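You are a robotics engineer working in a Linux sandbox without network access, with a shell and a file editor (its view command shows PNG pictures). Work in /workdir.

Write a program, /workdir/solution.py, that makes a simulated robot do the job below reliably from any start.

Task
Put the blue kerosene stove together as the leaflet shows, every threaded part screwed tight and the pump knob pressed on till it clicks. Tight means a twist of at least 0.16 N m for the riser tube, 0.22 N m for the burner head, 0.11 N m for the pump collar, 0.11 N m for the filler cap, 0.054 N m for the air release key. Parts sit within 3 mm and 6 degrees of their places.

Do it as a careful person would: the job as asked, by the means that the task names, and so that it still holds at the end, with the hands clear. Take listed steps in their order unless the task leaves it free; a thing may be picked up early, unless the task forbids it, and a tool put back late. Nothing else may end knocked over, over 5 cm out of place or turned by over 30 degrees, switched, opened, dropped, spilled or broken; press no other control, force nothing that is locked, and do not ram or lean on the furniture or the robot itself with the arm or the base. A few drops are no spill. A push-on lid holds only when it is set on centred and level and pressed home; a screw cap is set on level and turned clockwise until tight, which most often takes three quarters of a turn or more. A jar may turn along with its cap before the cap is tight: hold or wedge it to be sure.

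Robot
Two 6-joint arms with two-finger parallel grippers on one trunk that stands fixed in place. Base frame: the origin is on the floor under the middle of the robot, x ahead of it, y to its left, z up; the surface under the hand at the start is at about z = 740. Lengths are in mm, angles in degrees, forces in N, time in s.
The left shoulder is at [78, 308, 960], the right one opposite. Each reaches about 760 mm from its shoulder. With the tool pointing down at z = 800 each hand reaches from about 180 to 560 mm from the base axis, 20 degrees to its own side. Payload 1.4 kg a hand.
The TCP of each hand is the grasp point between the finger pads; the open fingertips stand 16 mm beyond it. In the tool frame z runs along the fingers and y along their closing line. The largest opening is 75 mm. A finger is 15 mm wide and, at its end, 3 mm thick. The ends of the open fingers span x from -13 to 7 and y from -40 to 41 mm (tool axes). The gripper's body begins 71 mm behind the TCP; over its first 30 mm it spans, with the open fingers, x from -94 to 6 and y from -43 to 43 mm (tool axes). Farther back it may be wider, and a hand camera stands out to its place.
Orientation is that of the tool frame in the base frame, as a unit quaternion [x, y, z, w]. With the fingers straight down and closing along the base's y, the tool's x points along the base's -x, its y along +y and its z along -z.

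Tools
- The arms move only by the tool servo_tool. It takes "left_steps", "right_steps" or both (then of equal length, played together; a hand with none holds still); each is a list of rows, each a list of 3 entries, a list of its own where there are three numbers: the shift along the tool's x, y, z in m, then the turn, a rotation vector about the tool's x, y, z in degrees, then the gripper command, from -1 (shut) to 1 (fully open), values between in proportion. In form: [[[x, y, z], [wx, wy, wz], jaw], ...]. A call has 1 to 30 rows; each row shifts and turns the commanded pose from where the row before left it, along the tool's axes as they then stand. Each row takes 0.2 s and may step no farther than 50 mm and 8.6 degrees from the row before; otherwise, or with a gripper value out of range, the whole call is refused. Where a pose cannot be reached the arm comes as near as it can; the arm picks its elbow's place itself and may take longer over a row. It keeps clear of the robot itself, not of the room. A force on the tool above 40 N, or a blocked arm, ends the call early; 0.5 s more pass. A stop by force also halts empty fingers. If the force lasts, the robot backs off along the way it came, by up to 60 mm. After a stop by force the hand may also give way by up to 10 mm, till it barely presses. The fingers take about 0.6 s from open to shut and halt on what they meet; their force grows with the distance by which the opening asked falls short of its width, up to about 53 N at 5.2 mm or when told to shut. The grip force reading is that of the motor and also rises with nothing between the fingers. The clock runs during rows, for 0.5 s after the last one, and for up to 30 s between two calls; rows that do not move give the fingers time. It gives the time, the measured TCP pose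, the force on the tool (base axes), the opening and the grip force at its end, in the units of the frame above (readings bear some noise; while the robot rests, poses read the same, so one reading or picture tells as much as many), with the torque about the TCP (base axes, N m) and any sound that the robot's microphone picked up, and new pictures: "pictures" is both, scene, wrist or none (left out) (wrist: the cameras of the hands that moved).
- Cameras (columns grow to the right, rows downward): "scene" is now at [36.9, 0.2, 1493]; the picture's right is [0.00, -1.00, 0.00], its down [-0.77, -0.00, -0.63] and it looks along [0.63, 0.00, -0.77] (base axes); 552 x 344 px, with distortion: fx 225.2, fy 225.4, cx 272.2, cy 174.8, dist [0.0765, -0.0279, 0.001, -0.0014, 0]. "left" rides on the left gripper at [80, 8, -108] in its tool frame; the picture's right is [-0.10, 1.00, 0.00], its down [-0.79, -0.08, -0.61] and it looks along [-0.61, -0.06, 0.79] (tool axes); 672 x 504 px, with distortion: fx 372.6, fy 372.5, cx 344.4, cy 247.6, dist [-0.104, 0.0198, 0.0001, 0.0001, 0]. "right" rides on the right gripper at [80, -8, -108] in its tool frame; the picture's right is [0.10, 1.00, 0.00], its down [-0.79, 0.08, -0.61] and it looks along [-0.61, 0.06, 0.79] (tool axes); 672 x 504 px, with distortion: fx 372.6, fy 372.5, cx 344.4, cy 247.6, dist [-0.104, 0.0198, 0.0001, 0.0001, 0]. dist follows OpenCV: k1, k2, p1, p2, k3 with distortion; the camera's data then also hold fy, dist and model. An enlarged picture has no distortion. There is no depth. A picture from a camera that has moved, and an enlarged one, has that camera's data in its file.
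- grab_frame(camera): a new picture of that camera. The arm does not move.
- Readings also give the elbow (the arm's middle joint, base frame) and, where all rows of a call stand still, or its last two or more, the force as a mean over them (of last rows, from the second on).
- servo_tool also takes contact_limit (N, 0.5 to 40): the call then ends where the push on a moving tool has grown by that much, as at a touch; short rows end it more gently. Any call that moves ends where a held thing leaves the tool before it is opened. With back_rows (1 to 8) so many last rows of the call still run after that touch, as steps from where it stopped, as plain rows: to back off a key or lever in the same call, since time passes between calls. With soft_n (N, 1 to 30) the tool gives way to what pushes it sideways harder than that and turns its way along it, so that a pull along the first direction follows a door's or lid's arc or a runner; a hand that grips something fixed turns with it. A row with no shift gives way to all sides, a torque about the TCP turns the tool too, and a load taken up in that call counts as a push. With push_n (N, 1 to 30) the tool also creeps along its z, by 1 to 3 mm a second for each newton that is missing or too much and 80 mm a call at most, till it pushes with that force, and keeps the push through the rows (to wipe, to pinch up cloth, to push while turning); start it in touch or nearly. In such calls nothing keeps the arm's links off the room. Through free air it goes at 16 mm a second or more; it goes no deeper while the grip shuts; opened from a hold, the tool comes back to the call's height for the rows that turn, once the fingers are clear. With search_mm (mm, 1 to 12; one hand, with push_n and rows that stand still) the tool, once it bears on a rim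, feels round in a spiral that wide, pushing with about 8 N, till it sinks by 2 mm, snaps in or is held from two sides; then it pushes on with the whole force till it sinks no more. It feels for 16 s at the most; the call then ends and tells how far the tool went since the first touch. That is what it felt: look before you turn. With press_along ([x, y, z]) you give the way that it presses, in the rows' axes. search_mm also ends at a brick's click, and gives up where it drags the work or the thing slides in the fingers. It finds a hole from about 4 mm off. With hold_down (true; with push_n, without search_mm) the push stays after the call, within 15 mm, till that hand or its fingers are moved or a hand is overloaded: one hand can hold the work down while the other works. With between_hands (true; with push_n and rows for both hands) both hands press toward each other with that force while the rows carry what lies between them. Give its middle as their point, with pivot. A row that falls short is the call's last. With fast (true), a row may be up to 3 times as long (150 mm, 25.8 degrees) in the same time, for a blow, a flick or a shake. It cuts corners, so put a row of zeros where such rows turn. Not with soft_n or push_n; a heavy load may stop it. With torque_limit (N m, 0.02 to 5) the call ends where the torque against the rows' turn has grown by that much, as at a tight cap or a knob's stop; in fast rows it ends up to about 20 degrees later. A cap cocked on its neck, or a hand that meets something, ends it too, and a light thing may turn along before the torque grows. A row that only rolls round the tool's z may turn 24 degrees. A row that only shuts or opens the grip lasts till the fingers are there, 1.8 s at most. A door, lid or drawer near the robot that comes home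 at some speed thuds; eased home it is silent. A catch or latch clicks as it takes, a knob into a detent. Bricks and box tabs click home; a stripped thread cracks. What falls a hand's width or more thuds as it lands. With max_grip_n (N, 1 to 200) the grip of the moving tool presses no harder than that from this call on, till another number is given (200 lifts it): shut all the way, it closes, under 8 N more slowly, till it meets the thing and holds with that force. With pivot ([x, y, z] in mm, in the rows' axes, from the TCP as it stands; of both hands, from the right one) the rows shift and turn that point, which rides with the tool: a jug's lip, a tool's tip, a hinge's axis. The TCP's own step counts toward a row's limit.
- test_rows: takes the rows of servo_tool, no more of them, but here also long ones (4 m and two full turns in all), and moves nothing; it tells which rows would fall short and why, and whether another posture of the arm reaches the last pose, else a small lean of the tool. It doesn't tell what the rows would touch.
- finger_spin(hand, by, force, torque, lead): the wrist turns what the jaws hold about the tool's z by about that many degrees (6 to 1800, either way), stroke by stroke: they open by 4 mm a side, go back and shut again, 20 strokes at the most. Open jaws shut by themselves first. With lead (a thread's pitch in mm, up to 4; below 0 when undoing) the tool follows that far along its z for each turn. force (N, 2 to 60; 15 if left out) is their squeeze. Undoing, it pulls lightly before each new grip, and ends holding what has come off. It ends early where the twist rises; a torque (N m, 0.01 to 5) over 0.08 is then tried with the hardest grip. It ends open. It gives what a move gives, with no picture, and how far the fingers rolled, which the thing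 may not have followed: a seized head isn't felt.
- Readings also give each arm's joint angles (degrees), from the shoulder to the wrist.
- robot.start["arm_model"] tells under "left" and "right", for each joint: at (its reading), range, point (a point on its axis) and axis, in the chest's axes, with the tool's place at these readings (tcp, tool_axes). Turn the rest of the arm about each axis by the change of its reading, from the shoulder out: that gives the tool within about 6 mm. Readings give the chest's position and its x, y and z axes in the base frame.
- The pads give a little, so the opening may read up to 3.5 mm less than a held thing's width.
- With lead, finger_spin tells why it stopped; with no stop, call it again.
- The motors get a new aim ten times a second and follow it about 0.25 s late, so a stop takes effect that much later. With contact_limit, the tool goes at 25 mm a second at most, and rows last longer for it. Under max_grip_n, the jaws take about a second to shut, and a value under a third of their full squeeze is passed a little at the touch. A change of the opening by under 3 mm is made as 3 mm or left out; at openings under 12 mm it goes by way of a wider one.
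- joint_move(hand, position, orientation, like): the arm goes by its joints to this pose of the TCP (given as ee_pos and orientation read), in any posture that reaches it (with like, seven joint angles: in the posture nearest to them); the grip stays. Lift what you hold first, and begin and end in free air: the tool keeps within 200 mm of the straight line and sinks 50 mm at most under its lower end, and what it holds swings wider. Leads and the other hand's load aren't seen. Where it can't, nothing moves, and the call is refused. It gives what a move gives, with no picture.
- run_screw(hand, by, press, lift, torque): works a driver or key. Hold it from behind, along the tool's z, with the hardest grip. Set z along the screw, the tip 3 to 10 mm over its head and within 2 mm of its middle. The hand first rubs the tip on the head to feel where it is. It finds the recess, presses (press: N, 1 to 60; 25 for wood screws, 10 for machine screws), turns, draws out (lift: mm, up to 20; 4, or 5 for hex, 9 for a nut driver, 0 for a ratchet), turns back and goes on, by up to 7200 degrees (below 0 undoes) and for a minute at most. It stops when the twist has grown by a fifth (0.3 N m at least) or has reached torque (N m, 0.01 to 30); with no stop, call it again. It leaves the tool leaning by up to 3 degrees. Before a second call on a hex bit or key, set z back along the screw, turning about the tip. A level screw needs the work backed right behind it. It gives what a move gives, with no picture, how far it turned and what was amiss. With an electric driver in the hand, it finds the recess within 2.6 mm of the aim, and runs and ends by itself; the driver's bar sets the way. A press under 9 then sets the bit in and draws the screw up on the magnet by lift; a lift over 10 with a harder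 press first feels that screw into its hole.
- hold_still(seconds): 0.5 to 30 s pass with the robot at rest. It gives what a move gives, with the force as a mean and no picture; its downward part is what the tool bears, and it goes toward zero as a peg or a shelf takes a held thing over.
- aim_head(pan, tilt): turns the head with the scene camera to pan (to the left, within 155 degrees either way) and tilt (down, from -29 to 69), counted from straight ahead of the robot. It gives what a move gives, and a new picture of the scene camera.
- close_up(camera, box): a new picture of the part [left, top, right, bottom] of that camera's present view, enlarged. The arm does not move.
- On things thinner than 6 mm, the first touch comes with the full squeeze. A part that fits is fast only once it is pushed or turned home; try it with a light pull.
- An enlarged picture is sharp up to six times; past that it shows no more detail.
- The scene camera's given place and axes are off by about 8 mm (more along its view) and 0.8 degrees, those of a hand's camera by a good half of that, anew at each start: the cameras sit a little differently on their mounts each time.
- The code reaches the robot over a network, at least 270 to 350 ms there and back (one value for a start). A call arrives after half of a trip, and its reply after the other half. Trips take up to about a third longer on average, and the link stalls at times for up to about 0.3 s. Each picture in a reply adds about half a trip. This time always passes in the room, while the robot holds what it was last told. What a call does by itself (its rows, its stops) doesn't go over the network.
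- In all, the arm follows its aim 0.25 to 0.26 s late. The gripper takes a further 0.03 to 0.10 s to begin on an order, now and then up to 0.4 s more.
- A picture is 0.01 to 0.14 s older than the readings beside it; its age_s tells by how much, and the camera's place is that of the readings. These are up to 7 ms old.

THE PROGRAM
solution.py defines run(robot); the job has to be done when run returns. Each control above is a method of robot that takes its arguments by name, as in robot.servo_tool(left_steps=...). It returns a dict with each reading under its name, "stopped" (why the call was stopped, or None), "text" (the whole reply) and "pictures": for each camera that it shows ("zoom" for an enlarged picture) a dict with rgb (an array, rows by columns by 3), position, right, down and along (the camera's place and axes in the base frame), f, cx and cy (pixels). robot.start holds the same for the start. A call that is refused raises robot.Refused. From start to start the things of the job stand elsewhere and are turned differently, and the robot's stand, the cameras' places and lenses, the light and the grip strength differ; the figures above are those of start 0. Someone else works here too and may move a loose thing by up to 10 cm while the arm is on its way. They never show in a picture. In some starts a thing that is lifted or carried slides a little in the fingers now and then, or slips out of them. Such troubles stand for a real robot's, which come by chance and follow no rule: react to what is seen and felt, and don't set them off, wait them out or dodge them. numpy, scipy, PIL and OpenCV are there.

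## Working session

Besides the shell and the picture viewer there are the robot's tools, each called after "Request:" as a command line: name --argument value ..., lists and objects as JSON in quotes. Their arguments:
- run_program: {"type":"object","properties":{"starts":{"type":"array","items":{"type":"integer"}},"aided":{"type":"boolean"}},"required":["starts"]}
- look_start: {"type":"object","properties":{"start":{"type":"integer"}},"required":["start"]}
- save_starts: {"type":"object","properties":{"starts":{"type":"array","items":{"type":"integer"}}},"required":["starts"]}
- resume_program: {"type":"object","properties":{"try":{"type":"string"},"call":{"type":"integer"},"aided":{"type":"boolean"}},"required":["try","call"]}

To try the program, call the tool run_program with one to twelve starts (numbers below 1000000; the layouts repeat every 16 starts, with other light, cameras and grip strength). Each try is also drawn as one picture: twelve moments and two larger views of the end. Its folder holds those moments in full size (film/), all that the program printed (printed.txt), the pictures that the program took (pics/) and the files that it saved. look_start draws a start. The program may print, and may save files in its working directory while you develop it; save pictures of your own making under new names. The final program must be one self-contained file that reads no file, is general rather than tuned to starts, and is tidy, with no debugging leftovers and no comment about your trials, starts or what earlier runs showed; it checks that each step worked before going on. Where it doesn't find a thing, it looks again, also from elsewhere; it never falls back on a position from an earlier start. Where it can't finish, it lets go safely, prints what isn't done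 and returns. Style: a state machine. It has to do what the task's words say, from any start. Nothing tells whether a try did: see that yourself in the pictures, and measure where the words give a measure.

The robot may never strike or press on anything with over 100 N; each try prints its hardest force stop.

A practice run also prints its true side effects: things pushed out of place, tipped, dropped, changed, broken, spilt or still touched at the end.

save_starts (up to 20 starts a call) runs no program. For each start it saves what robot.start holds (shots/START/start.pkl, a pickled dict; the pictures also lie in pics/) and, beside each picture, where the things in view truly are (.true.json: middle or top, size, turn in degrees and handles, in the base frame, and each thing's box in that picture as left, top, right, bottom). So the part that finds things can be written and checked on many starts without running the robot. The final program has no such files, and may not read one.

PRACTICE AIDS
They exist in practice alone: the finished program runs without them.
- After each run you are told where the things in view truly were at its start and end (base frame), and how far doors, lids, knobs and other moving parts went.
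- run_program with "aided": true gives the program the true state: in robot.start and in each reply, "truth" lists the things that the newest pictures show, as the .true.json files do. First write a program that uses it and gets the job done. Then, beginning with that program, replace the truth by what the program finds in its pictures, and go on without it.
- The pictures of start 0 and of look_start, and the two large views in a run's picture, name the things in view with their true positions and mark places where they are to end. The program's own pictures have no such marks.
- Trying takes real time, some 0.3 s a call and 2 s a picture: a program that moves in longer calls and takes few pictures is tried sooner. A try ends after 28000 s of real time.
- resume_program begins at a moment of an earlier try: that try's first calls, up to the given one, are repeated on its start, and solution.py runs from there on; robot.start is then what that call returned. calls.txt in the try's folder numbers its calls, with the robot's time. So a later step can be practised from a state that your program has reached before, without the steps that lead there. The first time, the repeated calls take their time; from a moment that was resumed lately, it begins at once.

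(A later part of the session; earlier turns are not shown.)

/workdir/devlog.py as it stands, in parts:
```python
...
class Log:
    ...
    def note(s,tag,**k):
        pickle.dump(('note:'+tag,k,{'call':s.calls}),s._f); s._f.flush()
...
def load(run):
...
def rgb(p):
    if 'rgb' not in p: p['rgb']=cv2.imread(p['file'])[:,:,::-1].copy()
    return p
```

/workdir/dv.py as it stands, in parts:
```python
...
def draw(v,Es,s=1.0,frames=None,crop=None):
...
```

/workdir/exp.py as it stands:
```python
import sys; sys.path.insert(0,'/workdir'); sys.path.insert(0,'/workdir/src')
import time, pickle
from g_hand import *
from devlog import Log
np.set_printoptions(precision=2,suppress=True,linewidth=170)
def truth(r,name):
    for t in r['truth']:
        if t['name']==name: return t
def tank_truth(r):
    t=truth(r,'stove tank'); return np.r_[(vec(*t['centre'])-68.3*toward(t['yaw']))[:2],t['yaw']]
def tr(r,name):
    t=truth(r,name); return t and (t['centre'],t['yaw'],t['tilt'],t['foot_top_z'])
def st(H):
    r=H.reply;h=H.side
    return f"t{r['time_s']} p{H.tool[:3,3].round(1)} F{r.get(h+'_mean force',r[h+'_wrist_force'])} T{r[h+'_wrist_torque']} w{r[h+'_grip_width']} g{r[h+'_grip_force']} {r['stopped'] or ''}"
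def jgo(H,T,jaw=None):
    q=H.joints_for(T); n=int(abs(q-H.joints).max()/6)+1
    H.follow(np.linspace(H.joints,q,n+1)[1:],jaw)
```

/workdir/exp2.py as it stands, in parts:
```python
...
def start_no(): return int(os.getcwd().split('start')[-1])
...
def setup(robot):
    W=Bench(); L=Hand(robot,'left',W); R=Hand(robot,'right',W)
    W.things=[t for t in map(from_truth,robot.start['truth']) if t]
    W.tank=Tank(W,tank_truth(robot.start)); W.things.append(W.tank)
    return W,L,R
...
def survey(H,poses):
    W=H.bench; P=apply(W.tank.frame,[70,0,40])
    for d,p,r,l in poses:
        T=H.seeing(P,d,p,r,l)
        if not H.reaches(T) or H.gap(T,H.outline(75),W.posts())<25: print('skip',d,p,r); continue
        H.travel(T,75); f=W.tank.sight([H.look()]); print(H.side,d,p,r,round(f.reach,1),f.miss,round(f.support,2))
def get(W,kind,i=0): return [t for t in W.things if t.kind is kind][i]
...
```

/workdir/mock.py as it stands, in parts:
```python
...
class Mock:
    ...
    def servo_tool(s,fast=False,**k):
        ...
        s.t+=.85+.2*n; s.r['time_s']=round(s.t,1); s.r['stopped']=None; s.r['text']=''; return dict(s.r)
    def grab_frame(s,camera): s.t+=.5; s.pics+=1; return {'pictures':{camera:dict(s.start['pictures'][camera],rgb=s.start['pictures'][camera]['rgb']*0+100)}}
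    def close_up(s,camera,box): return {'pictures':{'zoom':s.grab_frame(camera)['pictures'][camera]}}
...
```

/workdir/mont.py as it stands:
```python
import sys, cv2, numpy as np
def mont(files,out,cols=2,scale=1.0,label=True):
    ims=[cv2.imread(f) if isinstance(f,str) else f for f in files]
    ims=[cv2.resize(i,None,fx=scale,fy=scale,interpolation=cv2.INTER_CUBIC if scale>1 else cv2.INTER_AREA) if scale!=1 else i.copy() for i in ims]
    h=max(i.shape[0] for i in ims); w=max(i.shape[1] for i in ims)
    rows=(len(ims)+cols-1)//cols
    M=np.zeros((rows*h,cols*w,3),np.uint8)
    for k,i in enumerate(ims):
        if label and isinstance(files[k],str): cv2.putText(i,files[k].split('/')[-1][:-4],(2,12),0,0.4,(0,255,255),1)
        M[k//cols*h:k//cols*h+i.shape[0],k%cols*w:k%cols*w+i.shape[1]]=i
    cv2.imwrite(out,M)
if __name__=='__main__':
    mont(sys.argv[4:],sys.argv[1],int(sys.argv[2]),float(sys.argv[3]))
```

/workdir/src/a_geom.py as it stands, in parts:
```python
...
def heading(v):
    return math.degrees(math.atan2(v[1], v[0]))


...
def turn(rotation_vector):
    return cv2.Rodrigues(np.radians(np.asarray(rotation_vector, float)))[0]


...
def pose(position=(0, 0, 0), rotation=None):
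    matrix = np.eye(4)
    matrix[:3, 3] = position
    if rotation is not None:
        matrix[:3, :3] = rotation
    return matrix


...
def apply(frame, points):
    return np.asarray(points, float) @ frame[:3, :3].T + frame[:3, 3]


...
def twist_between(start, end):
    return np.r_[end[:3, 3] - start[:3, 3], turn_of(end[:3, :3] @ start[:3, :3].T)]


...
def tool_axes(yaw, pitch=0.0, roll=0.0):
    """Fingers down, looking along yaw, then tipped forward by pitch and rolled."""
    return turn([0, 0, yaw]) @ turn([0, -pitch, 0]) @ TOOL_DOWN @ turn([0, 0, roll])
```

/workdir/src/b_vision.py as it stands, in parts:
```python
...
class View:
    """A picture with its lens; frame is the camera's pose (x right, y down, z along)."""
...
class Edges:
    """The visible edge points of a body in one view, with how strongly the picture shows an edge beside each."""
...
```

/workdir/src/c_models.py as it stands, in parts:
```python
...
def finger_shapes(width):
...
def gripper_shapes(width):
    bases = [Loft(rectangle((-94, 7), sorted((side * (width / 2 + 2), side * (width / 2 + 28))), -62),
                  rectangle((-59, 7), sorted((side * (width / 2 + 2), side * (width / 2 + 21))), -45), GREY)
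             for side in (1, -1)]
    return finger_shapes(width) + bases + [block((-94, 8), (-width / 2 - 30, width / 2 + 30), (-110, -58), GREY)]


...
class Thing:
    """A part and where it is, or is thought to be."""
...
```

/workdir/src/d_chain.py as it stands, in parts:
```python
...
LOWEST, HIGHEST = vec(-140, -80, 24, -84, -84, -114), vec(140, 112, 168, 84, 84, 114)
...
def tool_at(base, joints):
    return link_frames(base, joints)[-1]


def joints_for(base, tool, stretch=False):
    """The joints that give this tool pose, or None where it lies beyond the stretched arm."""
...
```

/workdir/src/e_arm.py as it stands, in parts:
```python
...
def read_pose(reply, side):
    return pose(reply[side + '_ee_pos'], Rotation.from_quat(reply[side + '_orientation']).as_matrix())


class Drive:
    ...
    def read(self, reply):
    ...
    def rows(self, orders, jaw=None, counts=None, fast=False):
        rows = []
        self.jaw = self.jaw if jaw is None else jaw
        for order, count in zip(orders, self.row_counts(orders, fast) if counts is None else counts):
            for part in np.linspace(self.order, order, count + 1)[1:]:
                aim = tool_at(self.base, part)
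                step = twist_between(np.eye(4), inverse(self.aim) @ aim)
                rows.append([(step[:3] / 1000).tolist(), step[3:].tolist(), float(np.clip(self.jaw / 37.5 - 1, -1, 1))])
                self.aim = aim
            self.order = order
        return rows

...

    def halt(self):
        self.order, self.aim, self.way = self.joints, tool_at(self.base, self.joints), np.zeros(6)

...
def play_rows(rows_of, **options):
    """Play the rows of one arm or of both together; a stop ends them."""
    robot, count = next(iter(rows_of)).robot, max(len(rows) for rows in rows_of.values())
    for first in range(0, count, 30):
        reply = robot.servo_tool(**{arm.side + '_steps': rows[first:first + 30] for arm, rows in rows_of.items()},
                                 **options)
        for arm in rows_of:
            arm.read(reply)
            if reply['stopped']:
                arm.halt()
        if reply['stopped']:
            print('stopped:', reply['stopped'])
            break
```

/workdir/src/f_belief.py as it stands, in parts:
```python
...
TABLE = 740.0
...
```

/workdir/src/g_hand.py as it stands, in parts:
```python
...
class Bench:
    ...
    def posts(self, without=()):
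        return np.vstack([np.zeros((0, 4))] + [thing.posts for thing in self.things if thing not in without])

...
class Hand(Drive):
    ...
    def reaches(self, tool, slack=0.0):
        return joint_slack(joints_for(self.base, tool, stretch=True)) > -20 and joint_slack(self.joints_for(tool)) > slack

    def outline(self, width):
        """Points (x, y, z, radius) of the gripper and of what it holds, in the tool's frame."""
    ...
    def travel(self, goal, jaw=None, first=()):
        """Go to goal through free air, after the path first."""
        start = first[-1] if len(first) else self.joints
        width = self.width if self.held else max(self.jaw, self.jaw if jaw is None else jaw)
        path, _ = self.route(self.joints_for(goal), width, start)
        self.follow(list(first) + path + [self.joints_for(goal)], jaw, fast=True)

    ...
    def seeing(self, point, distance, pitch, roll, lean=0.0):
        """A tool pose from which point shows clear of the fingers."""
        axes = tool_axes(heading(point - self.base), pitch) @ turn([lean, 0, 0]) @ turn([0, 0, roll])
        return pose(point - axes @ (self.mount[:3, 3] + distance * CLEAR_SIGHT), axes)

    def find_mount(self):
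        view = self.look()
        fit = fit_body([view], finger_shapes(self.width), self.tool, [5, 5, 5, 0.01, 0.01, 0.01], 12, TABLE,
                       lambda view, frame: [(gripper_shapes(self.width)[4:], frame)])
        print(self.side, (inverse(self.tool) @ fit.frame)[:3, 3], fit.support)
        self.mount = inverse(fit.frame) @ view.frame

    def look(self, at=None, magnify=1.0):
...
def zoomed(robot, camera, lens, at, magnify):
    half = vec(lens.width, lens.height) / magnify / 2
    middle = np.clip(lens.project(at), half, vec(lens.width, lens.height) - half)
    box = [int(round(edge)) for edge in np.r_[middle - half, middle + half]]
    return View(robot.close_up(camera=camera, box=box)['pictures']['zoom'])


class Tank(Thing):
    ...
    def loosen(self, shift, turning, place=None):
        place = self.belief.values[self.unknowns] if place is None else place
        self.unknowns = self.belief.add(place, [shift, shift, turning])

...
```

View /workdir/v/a.png

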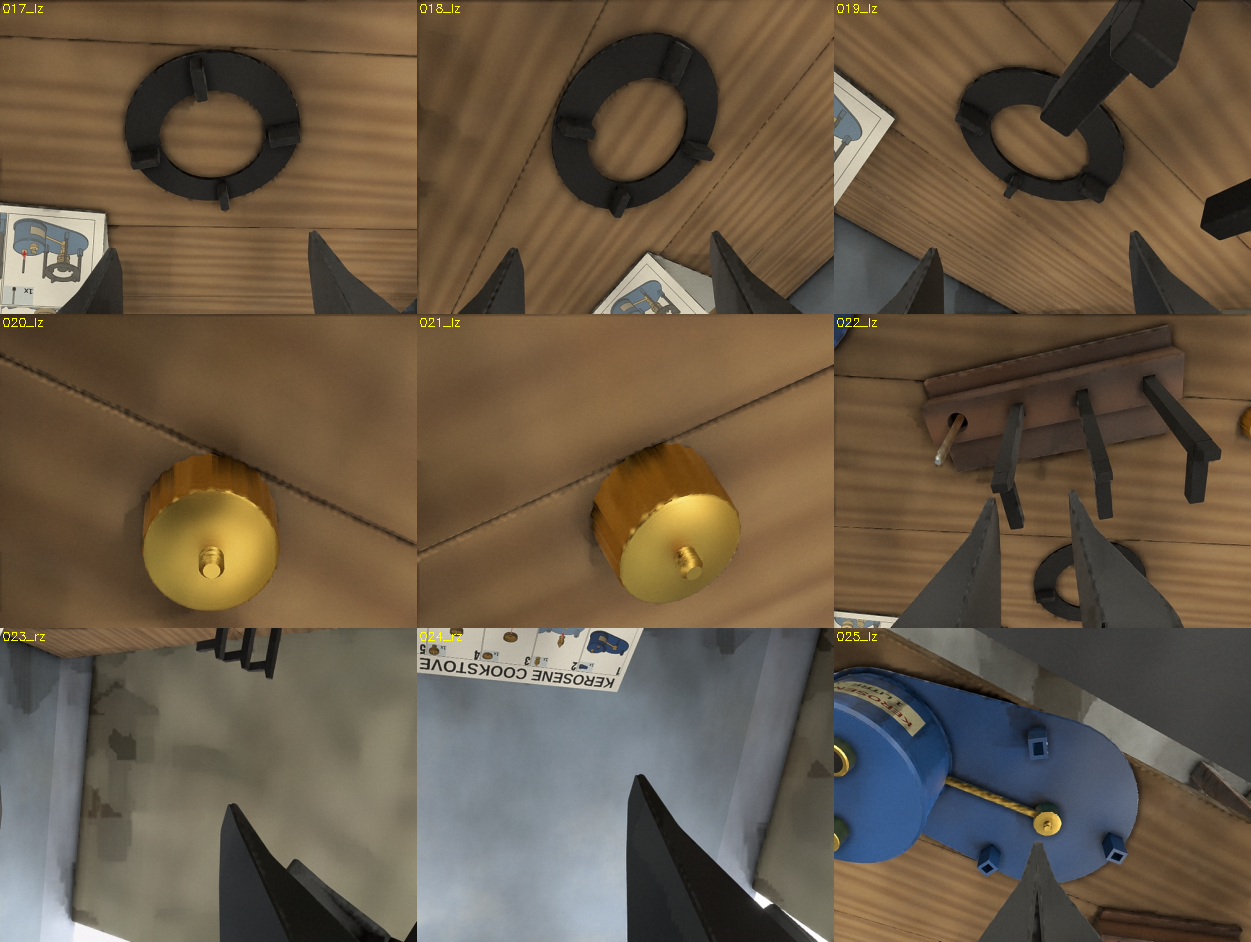

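```bash
cd /workdir && cat > dv2.py <<'E'
from dv import *
from g_hand import *
import pickle,glob
KINDS={k.name:k for k in globals().values() if isinstance(k,Kind)}
def loadd(d):
    out=[]
    with open(glob.glob(f'/workdir/runs/{d}')[0]+'/log.pkl','rb') as f:
        while True:
            try: out.append(pickle.load(f))
            except EOFError: return out
def noted(d):
    "views with the notes that follow them, by picture number"
    out={}; last=None; state=None
    for n,k,r in loadd(d):
        if 'truth' in r: state=r
        for c,p in r.get('pictures',{}).items(): last=p
        if n=='note:view':
            v=View(rgb(last)); v.frame=k['frame']; v.note=k; v.state=state; v.n=last['n']
            v.gripper=[(gripper_shapes(k['width']),k['tool'])] if k.get('tool') is not None else []
            v.things=[Thing(KINDS[a],b) for a,b in k['things']]; out[last['n']]=v
    return out
def overlay(v,things=None,s=1.0,crop=None,grip=True):
    things=v.things if things is None else things
    Es=[Edges(v,t.kind.shapes,t.frame,v.gripper+[(o.kind.shapes,o.frame) for o in things if o is not t],TABLE,4) for t in things]
    if grip and v.gripper: Es.append(Edges(v,finger_shapes(v.note['width']),v.note['tool'],[(o.kind.shapes,o.frame) for o in things],TABLE,4))
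    return draw(v,Es,s,crop=crop)
E
python3 - <<'E'
from dv2 import *
A=noted('014_start48');B=noted('014_start32');C=noted('014_start0')
mont([overlay(A[22]),overlay(B[17]),overlay(C[17]),overlay(C[13])],'v/a.png',2,1)
E
```

```text
(no output)
```

View /workdir/v/a.png

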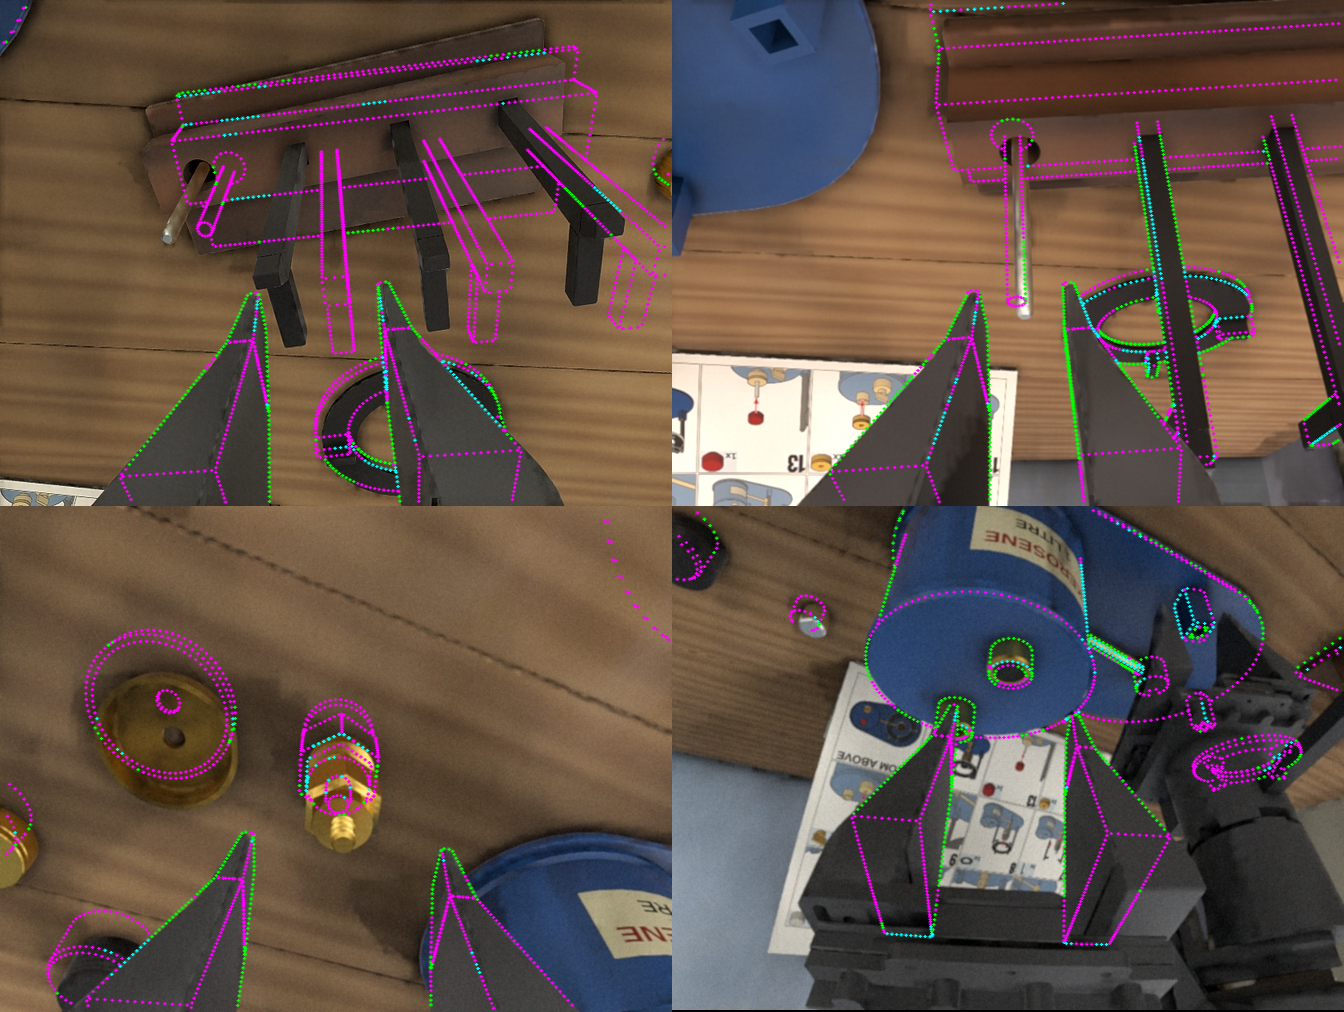

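```bash
cd /workdir
cat > an4.py <<'E'
from dv2 import *
import sys
def lags(d):
    L=loadd(d); out={s:[] for s in SIDES}
    T={s:read_pose(L[0][2],s) for s in SIDES}; base={s:vec(59.9,300*g-.1,960.1) for s,g in SIDES.items()}
    prev={s:joints_for(base[s],T[s]) for s in SIDES}
    for n,k,r in L:
        if n=='joint_move': T[k['hand']]=pose(k['position'],Rotation.from_quat(k['orientation']).as_matrix())
        if n!='servo_tool': continue
        if any('out of reach' in x for x in r): break
        for s in SIDES:
            rows=k.get(s+'_steps')
            if not rows: continue
            Q=[joints_for(base[s],T[s],True)]
            for sh,w,j in rows: T[s]=T[s]@pose(np.array(sh)*1000,turn(w)); Q.append(joints_for(base[s],T[s],True))
            q=joints_for(base[s],read_pose(r,s),True); Q=np.array(Q)
            out[s].append(dict(call=r['call'],lag=Q[-1]-q,moved=q-prev[s],Q=Q,q=q,fast=k.get('fast'),both=len([x for x in k if 'steps' in x])>1)); prev[s]=q
            if r['stopped']: T[s]=read_pose(r,s)
    return out
if __name__=='__main__':
    for d,s in (('014_start48','left'),('014_start32','left'),('014_start0','right')):
        print(d,s)
        for e in lags(d)[s]:
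            if e['both']: continue
            Q=e['Q']; last=Q[-1]-Q[max(-4,-len(Q))]
            print(e['call'],len(Q)-1,'F' if e['fast'] else ' ','lag',e['lag'],'last',last.round(0),'q',e['q'].round(0))
E
python3 an4.py
```

```text
014_start48 left
10 4 F lag [ 0.45 -0.93  0.71 -1.19 -0.93 -0.6 ] last [ 1. -4.  4. -1. -0. -7.] q [ 26.  -2. 103.  78.  -0.   1.]
12 11 F lag [ 0.24  1.23 -1.5  -0.92  0.69 -0.45] last [-6.  3. -4. -1.  0. -0.] q [-30.  26.  66.  68.   0.  -0.]
14 8 F lag [-0.45 -1.91  0.86 -1.38  0.99  0.65] last [-1. -1.  4. -2.  0.  7.] q [-34.  21.  91.  46.   2.  67.]
16 13 F lag [ 0.29 -2.01  1.05 -1.28 -0.75 -0.68] last [ 1. -1.  1. -1. -0. -7.] q [-24.  14. 102.  36.  -3. -63.]
18 8 F lag [-0.51  1.3  -1.35  1.02  0.85  0.43] last [-1.  4. -3.  0.  0.  6.] q [-29.  41.  85.  40.   0.   2.]
20 5   lag [-0.51  1.24 -1.16 -1.24 -0.79 -0.6 ] last [-0.  4. -1. -2.  0. -0.] q [-30.  48.  83.  35.   0.   1.]
35 5   lag [ 0.07 -1.64 -0.84  1.01  0.92  0.32] last [ 0. -4. -3.  6. -0.  0.] q [-56.  14. 121.  34.   7. -29.]
38 5 F lag [ 0.36 -1.23 -0.78  1.09 -0.95  0.51] last [ 2. -0. -8.  5. -1.  6.] q [-51.  13.  96.  60.   0.   2.]
40 9 F lag [ 0.49  1.03 -1.03  0.89 -1.05  0.5 ] last [ 0.  1. -0.  0. -1.  7.] q [-49.  17.  95.  65. -11.  84.]
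42 15 F lag [-0.42  0.97 -0.79  0.88  0.83 -0.57] last [-0.  0. -0.  0.  1. -8.] q [-52.  19.  92.  66.  11. -80.]
44 13 F lag [-0.06  1.    0.04 -1.93 -1.07  0.53] last [ 5.  2. -3. -0. -1.  4.] q [ 8. 40. 63. 59.  0.  1.]
46 7 F lag [-0.27 -2.06  0.76 -1.19  0.74  0.61] last [-1. -2.  5. -2.  0.  7.] q [ 4. 28. 88. 41.  1. 58.]
48 10 F lag [ 0.46 -1.8   0.87 -1.34 -0.87 -0.82] last [ 1. -1.  3. -2. -0. -7.] q [ 10.  17. 109.  21.  -1. -36.]
50 9 F lag [-0.08  1.14  0.42 -0.92  0.62  0.5 ] last [-0.  2.  4. -4. -0. -0.] q [30. 32. 93. 46.  1.  1.]
52 6 F lag [-0.89 -0.61  1.86  1.31 -0.04  1.13] last [-2. -6. 12. -7.  1.  5.] q [ 22.   6. 139.  -3.   6.  34.]
54 10 F lag [ 0.24  0.95  1.26 -1.34 -0.81 -0.47] last [ -0.   0.   9. -14.   1.   4.] q [ 0. 27. 82. 75. -0. -6.]
56 7   lag [ 0.33  4.07  3.51 -5.29  0.94  0.3 ] last [-0.  1.  4. -4. -0. -0.] q [ 1. 26. 87. 68. -1. -5.]
57 3   lag [ 0.33  4.13  3.46 -5.38  1.98  0.53] last [0. 0. 0. 0. 0. 0.] q [ 1. 26. 87. 68. -2. -5.]
58 8   lag [ 0.04 -1.35 -1.19  1.09  0.46  0.53] last [ 0. -0. -4.  3. -0.  0.] q [ 1. 26. 78. 79. -2. -5.]
59 13 F lag [-0.53 -0.54  1.09 -1.35 -0.39  0.48] last [-0. -1.  2.  1.  1. -1.] q [-38. -37. 117.  48. -15.  12.]
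65 11 F lag [-0.54  0.82 -1.04  0.7   0.77 -0.88] last [-1.  5. -2.  2.  1. -6.] q [-50.  10.  99.  73.   0. -79.]
68 11 F lag [-0.15 -0.3   0.14 -0.26  0.22 -0.37] last [ 1.  3. -2.  2.  2.  1.] q [-50.   9. 100.  73.   1. -81.]
71 11 F lag [-0.11  0.15 -0.54  0.12  0.19 -0.42] last [ 1.  3. -2.  2.  2.  1.] q [-50.  10.  99.  74.   0. -82.]
72 11 F lag [ 0.01 -0.22  0.03 -0.22  0.18 -0.16] last [ 1.  3. -2.  2.  2.  1.] q [-50.  10.  98.  74.   0. -82.]
73 11 F lag [-0.14 -0.02 -0.08 -0.35  0.16 -0.27] last [ 1.  3. -2.  2.  2.  1.] q [-50.  10.  98.  74.   0. -82.]
74 7   lag [-0.14  1.17  0.85 -1.31  0.34 -0.29] last [-0.  0.  1. -0.  0. -0.] q [-50.  10. 101.  72.   0. -82.]
75 17   lag [-0.18  0.94 -0.79 -0.21  0.15 -0.25] last [ 0. -0.  0.  1.  0.  0.] q [-50.  10. 100.  72.   1. -82.]
78 20   lag [-0.55  0.93  0.65 -0.06  0.27 -0.94] last [ 0. -0.  0.  1.  0.  0.] q [-50.  11. 103.  69.   2. -82.]
79 23   lag [-0.33  1.01  0.74 -0.15  0.08 -0.73] last [ 0. -0.  0.  1.  0.  0.] q [-51.  11. 106.  66.   2. -83.]
80 3   lag [-0.18  0.1  -0.21 -0.12  0.12 -0.32] last [ 0. -1. -1. -0.  0.  0.] q [-51.  11. 106.  66.   2. -82.]
81 4   lag [-0.04 -1.1  -1.45  1.21 -0.3   0.1 ] last [ 0. -1. -5.  5.  0.  0.] q [-50.  10.  98.  74.   2. -82.]
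014_start32 left
10 4 F lag [ 0.32 -1.21  1.19 -1.37 -0.74 -0.7 ] last [ 1. -4.  4. -1. -0. -7.] q [ 26.  -1. 103.  78.  -0.   1.]
12 11 F lag [ 0.22  1.68 -1.32 -0.95  1.17 -0.82] last [-6.  3. -4. -1.  0. -0.] q [-31.  25.  67.  67.   0.  -1.]
14 8 F lag [-0.3  -1.56  0.76 -1.34  0.88  0.7 ] last [-1. -1.  5. -2.  0.  7.] q [-34.  18.  95.  44.   2.  68.]
16 13 F lag [ 0.6  -1.96  1.37 -1.49 -0.95 -0.4 ] last [ 1. -0.  1. -0. -0. -7.] q [-26.  15. 100.  37.  -2. -65.]
18 8 F lag [-0.45  1.03 -0.78  0.58  0.85  0.52] last [-1.  4. -2.  0.  0.  7.] q [-29.  42.  84.  41.  -0.   2.]
20 5   lag [-0.37  1.79 -1.38 -0.99  0.84 -0.41] last [-0.  3. -1. -2.  2. -0.] q [-30.  47.  84.  34.  -0.   2.]
014_start0 right
1 5 F lag [ 0.5  -0.66  0.75 -1.04  0.75  1.02] last [ 5. -2.  2. -0.  0.  8.] q [-26.  -2. 103.  78.   0.  -1.]
3 13 F lag [-0.31  0.98 -1.09 -0.72 -1.07  0.71] last [ 6.  3. -5. -0. -0.  0.] q [39. 36. 51. 73. -1.  2.]
5 8 F lag [-0.28 -1.95  0.62 -1.1   0.83  0.87] last [-1. -1.  4. -2.  0.  6.] q [32. 33. 73. 54.  1. 66.]
7 13 F lag [ 0.09 -1.63  1.12 -1.3  -0.92 -0.84] last [ 1. -1.  2. -1. -0. -7.] q [ 41.  19.  97.  37.  -5. -67.]
9 14 F lag [-0.22 -0.85  0.68  0.98  1.13  0.74] last [-6. -2.  1.  2.  0.  3.] q [-26.  -1. 105.  80.  -2.  -2.]
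```

```bash
cd /workdir && python3 - <<'E'
import re
p='src/e_arm.py'; s=open(p).read()
s=s.replace("""        self.jaw = self.jaw if jaw is None else jaw
        for order, count""","""        self.jaw = self.jaw if jaw is None else jaw
        orders = np.clip(orders, LOWEST - 3.5, HIGHEST + 3.5)
        for order, count""")
s=s.replace("""        for arm in rows_of:
            arm.read(reply)
            if reply['stopped']:
                arm.halt()
        if reply['stopped']:
            print('stopped:', reply['stopped'])
            break""","""        cut_short = reply['stopped'] or next((key for key in reply if 'out of reach' in key), None)
        for arm in rows_of:
            arm.read(reply)
            if cut_short:
                arm.halt()
        if cut_short:
            print('stopped:', cut_short, reply.get(cut_short))
            break""")
s=s.replace("""    def halt(self):""","""    def jump(self, joints):
        \"\"\"Go to joints by the robot's own planning, which also sets the commanded pose anew.\"\"\"
        tool = tool_at(self.base, joints)
        self.read(self.robot.joint_move(hand=self.side, position=tool[:3, 3].tolist(),
                                        orientation=Rotation.from_matrix(tool[:3, :3]).as_quat().tolist()))
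        self.order, self.aim = joints, tool

    def halt(self):""")
open(p,'w').write(s)
E
python3 - <<'E'
import pickle,json,glob,numpy as np,cv2,sys
sys.path.insert(0,'/workdir')
from mont import mont
ims=[]
for n in range(16):
    s=pickle.load(open(f'/workdir/shots/{n}/start.pkl','rb'))
    print(n,s['left_ee_pos'],s['right_ee_pos'],s['head pan, tilt'],round(s['pictures']['scene']['f']))
    ims.append(s['pictures']['scene']['rgb'][:,:,::-1].copy())
mont(ims,'/workdir/v/a.png',4,0.62)
E
```

```text
0 [287.6, 427.6, 990.8] [233.3, -497.6, 991.4] [0.2, 50.7] 225
1 [284.7, 432.1, 989.6] [323.2, -227.8, 993.8] [-1.0, 56.0] 272
2 [279.5, 441.1, 992.2] [332.1, -213.8, 993.8] [5.5, 59.8] 255
3 [275.8, 433.0, 990.5] [284.0, -173.8, 994.0] [3.6, 55.7] 208
4 [289.3, 411.5, 986.7] [221.5, -507.1, 991.8] [2.1, 51.8] 228
5 [280.5, 427.6, 992.3] [236.6, -492.3, 991.4] [-0.1, 52.1] 214
6 [271.5, 444.9, 992.9] [252.6, -473.9, 991.4] [10.7, 63.7] 265
7 [283.9, 425.8, 991.9] [235.4, -496.2, 1018.4] [4.9, 63.0] 227
8 [282.7, 432.6, 990.4] [348.5, -259.1, 994.0] [4.1, 54.4] 274
9 [314.8, 119.5, 994.2] [332.2, -213.6, 993.5] [2.3, 57.0] 241
10 [283.7, 431.9, 990.5] [324.1, -226.2, 993.9] [10.2, 56.1] 249
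11 [315.0, 116.6, 994.0] [239.5, -488.1, 990.1] [2.3, 57.1] 235
12 [275.0, 441.8, 990.1] [246.1, -479.8, 990.6] [17.4, 65.0] 231
13 [280.1, 433.7, 1015.8] [240.8, -487.7, 990.8] [5.6, 49.2] 215
14 [313.2, 113.0, 995.1] [237.1, -488.0, 990.0] [3.2, 57.5] 283
15 [289.9, 418.2, 991.5] [314.2, -243.1, 1030.7] [-1.9, 54.7] 279
```

View /workdir/v/a.png

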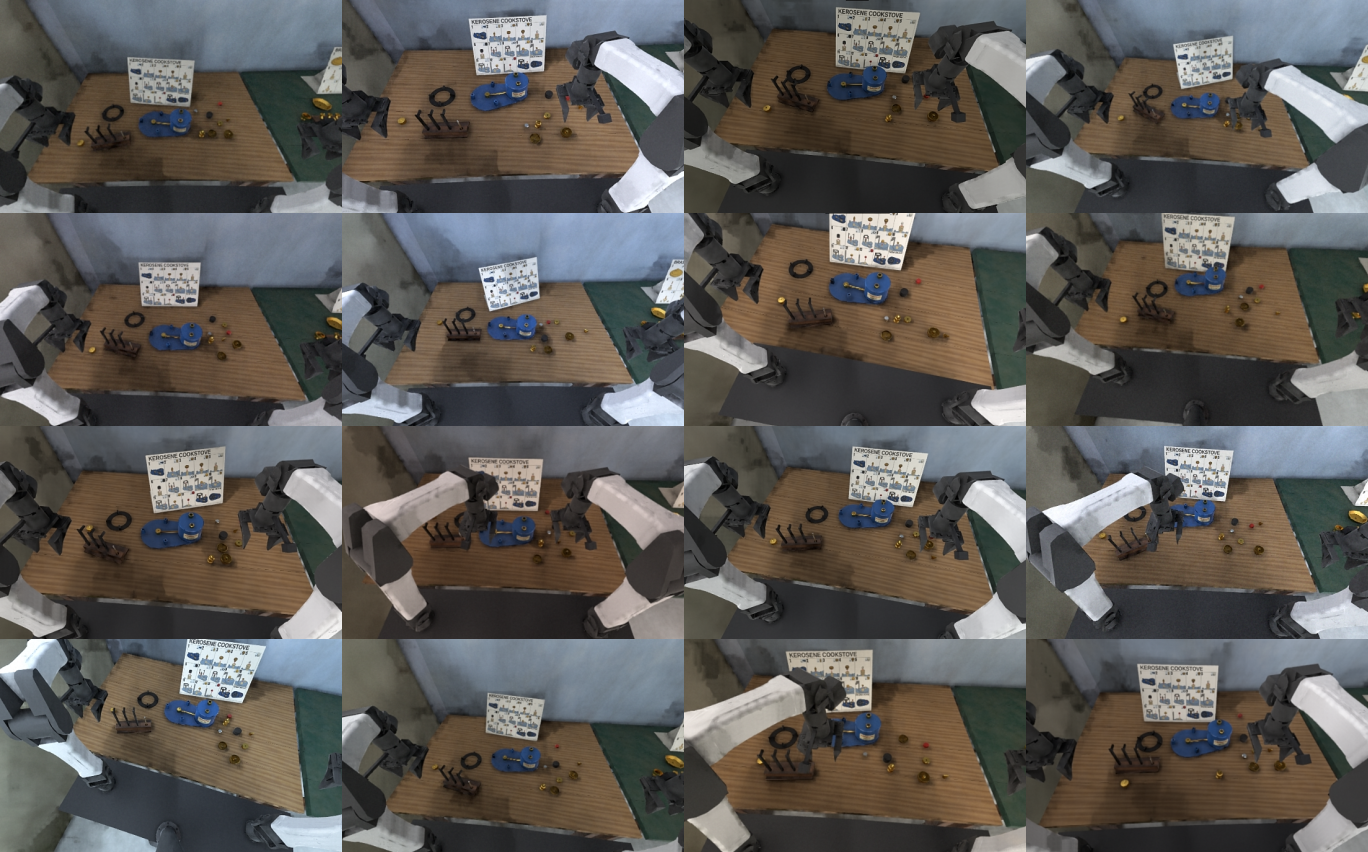

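```bash
cd /workdir && cat > solution.py <<'E'
import sys; sys.path.insert(0,'/workdir')
from exp2 import *
def run(robot):
    robot=Log(robot); V=start_no()
    sys.stdout=open('out.txt','w',buffering=1)
    W,L,R=setup(robot); W.tank.loosen(.5,.4)
    for H in (L,R): H.jump(joints_for(H.base,pose([240,H.sign*470,975],tool_axes(H.sign*40))))
    r=robot.aim_head(pan=0,tilt=56); wide=View(r['pictures']['scene'])
    def note(v): robot.note('view',frame=v.frame,tool=None,width=0,side='scene',things=[(t.kind.name,t.frame) for t in W.things])
    note(wide)
    for P,m in ((apply(W.tank.frame,[70,0,40]),4),(vec(540,-270,750),2.8),(vec(480,370,770),3)):
        note(zoomed(robot,'scene',wide,P,m))
    rng=np.random.default_rng(V)
    for H in (R,L):
        H.find_mount()
        survey(H,((380,20,0,0),(330,25,70,0),(330,30,-70,0)))
        T=H.seeing(vec(520,H.sign*320,740),380,15,0); H.travel(T); H.look()
        kinds=[RISER,CUP,HEAD,INNER_CAP,OUTER_CAP,KEY,COLLAR,KNOB] if H is R else [FILLER_CAP,RING,LEG,PLUNGER]
        for i in rng.permutation(len(kinds))[:3]:
            th=get(W,kinds[i]); k=th.kind; P=apply(th.frame,[0,0,k.pinch]); back=max(55,k.height-k.pinch+35)
            for pitch in (0,10,20,30,40):
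                ax=tool_axes(heading(P-H.base),pitch); pre=pose(P-ax[:,2]*back,ax)
                if H.reaches(pre,2) and H.gap(pre,H.outline(75),W.posts())>15: break
            else: continue
            H.travel(pre,min(75,k.width+24)); H.look(); print(k.name,pitch,twist_between(H.tool,pre))
        H.travel(pose([240,H.sign*470,975],tool_axes(H.sign*40)),75)
        print(W.belief.values[H.unknowns].reshape(5,6))
E
python3 - <<'E'
s=open('/workdir/mock.py').read()
s=s.replace("    def grab_frame","""    def joint_move(s,hand,position,orientation):
        s.T[hand]=pose(position,Rotation.from_quat(orientation).as_matrix()); return s.servo_tool()
    def aim_head(s,pan,tilt): return dict(s.r,pictures={'scene':dict(s.start['pictures']['scene'])})
    def grab_frame""",1)
open('/workdir/mock.py','w').write(s)
E
python3 mock.py 1 9 && cat /tmp/mock_start9/out.txt | head -30
```

```text
1 sim 45 pics 15 cpu 2
9 sim 49 pics 17 cpu 3
right [-0. -0.  0.] 0.0
right 380 20 0 93.3 [ 0.  0.  0.  0. -0.  0.] 0.0
right 330 25 70 89.1 [ 0.  0.  0.  0. -0.  0.] 0.0
right 330 30 -70 88.8 [-0.  0. -0.  0.  0.  0.] 0.0
inner burner cap 0 [ 1.06 -0.07  1.54 -0.1  -0.49 -0.4 ]
pump knob 30 [-1.35  0.81 -5.83  0.09  0.63  0.43]
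air release key 0 [ 4.54 -0.98 -1.63 -0.34 -0.62 -0.41]
[[0.   0.   0.   0.   0.   0.  ]
 [0.19 0.02 0.02 0.1  0.15 0.08]
 [0.   0.   0.   0.   0.   0.  ]
 [0.   0.   0.   0.   0.   0.  ]
 [0.   0.   0.   0.   0.   0.  ]]
left [-0. -0.  0.] 0.0
left 380 20 0 91.9 [ 0.  0.  0.  0. -0.  0.] 0.0
left 330 25 70 87.3 [ 0. -0.  0. -0. -0.  0.] 0.0
left 330 30 -70 87.0 [ 0.  0.  0.  0. -0.  0.] 0.0
leg 0 [-0.5   1.91  0.83  0.52 -0.31 -0.23]
[[0.   0.   0.   0.   0.   0.  ]
 [0.19 0.02 0.02 0.1  0.15 0.08]
 [0.   0.   0.   0.   0.   0.  ]
 [0.   0.   0.   0.   0.   0.  ]
 [0.   0.   0.   0.   0.   0.  ]]
```

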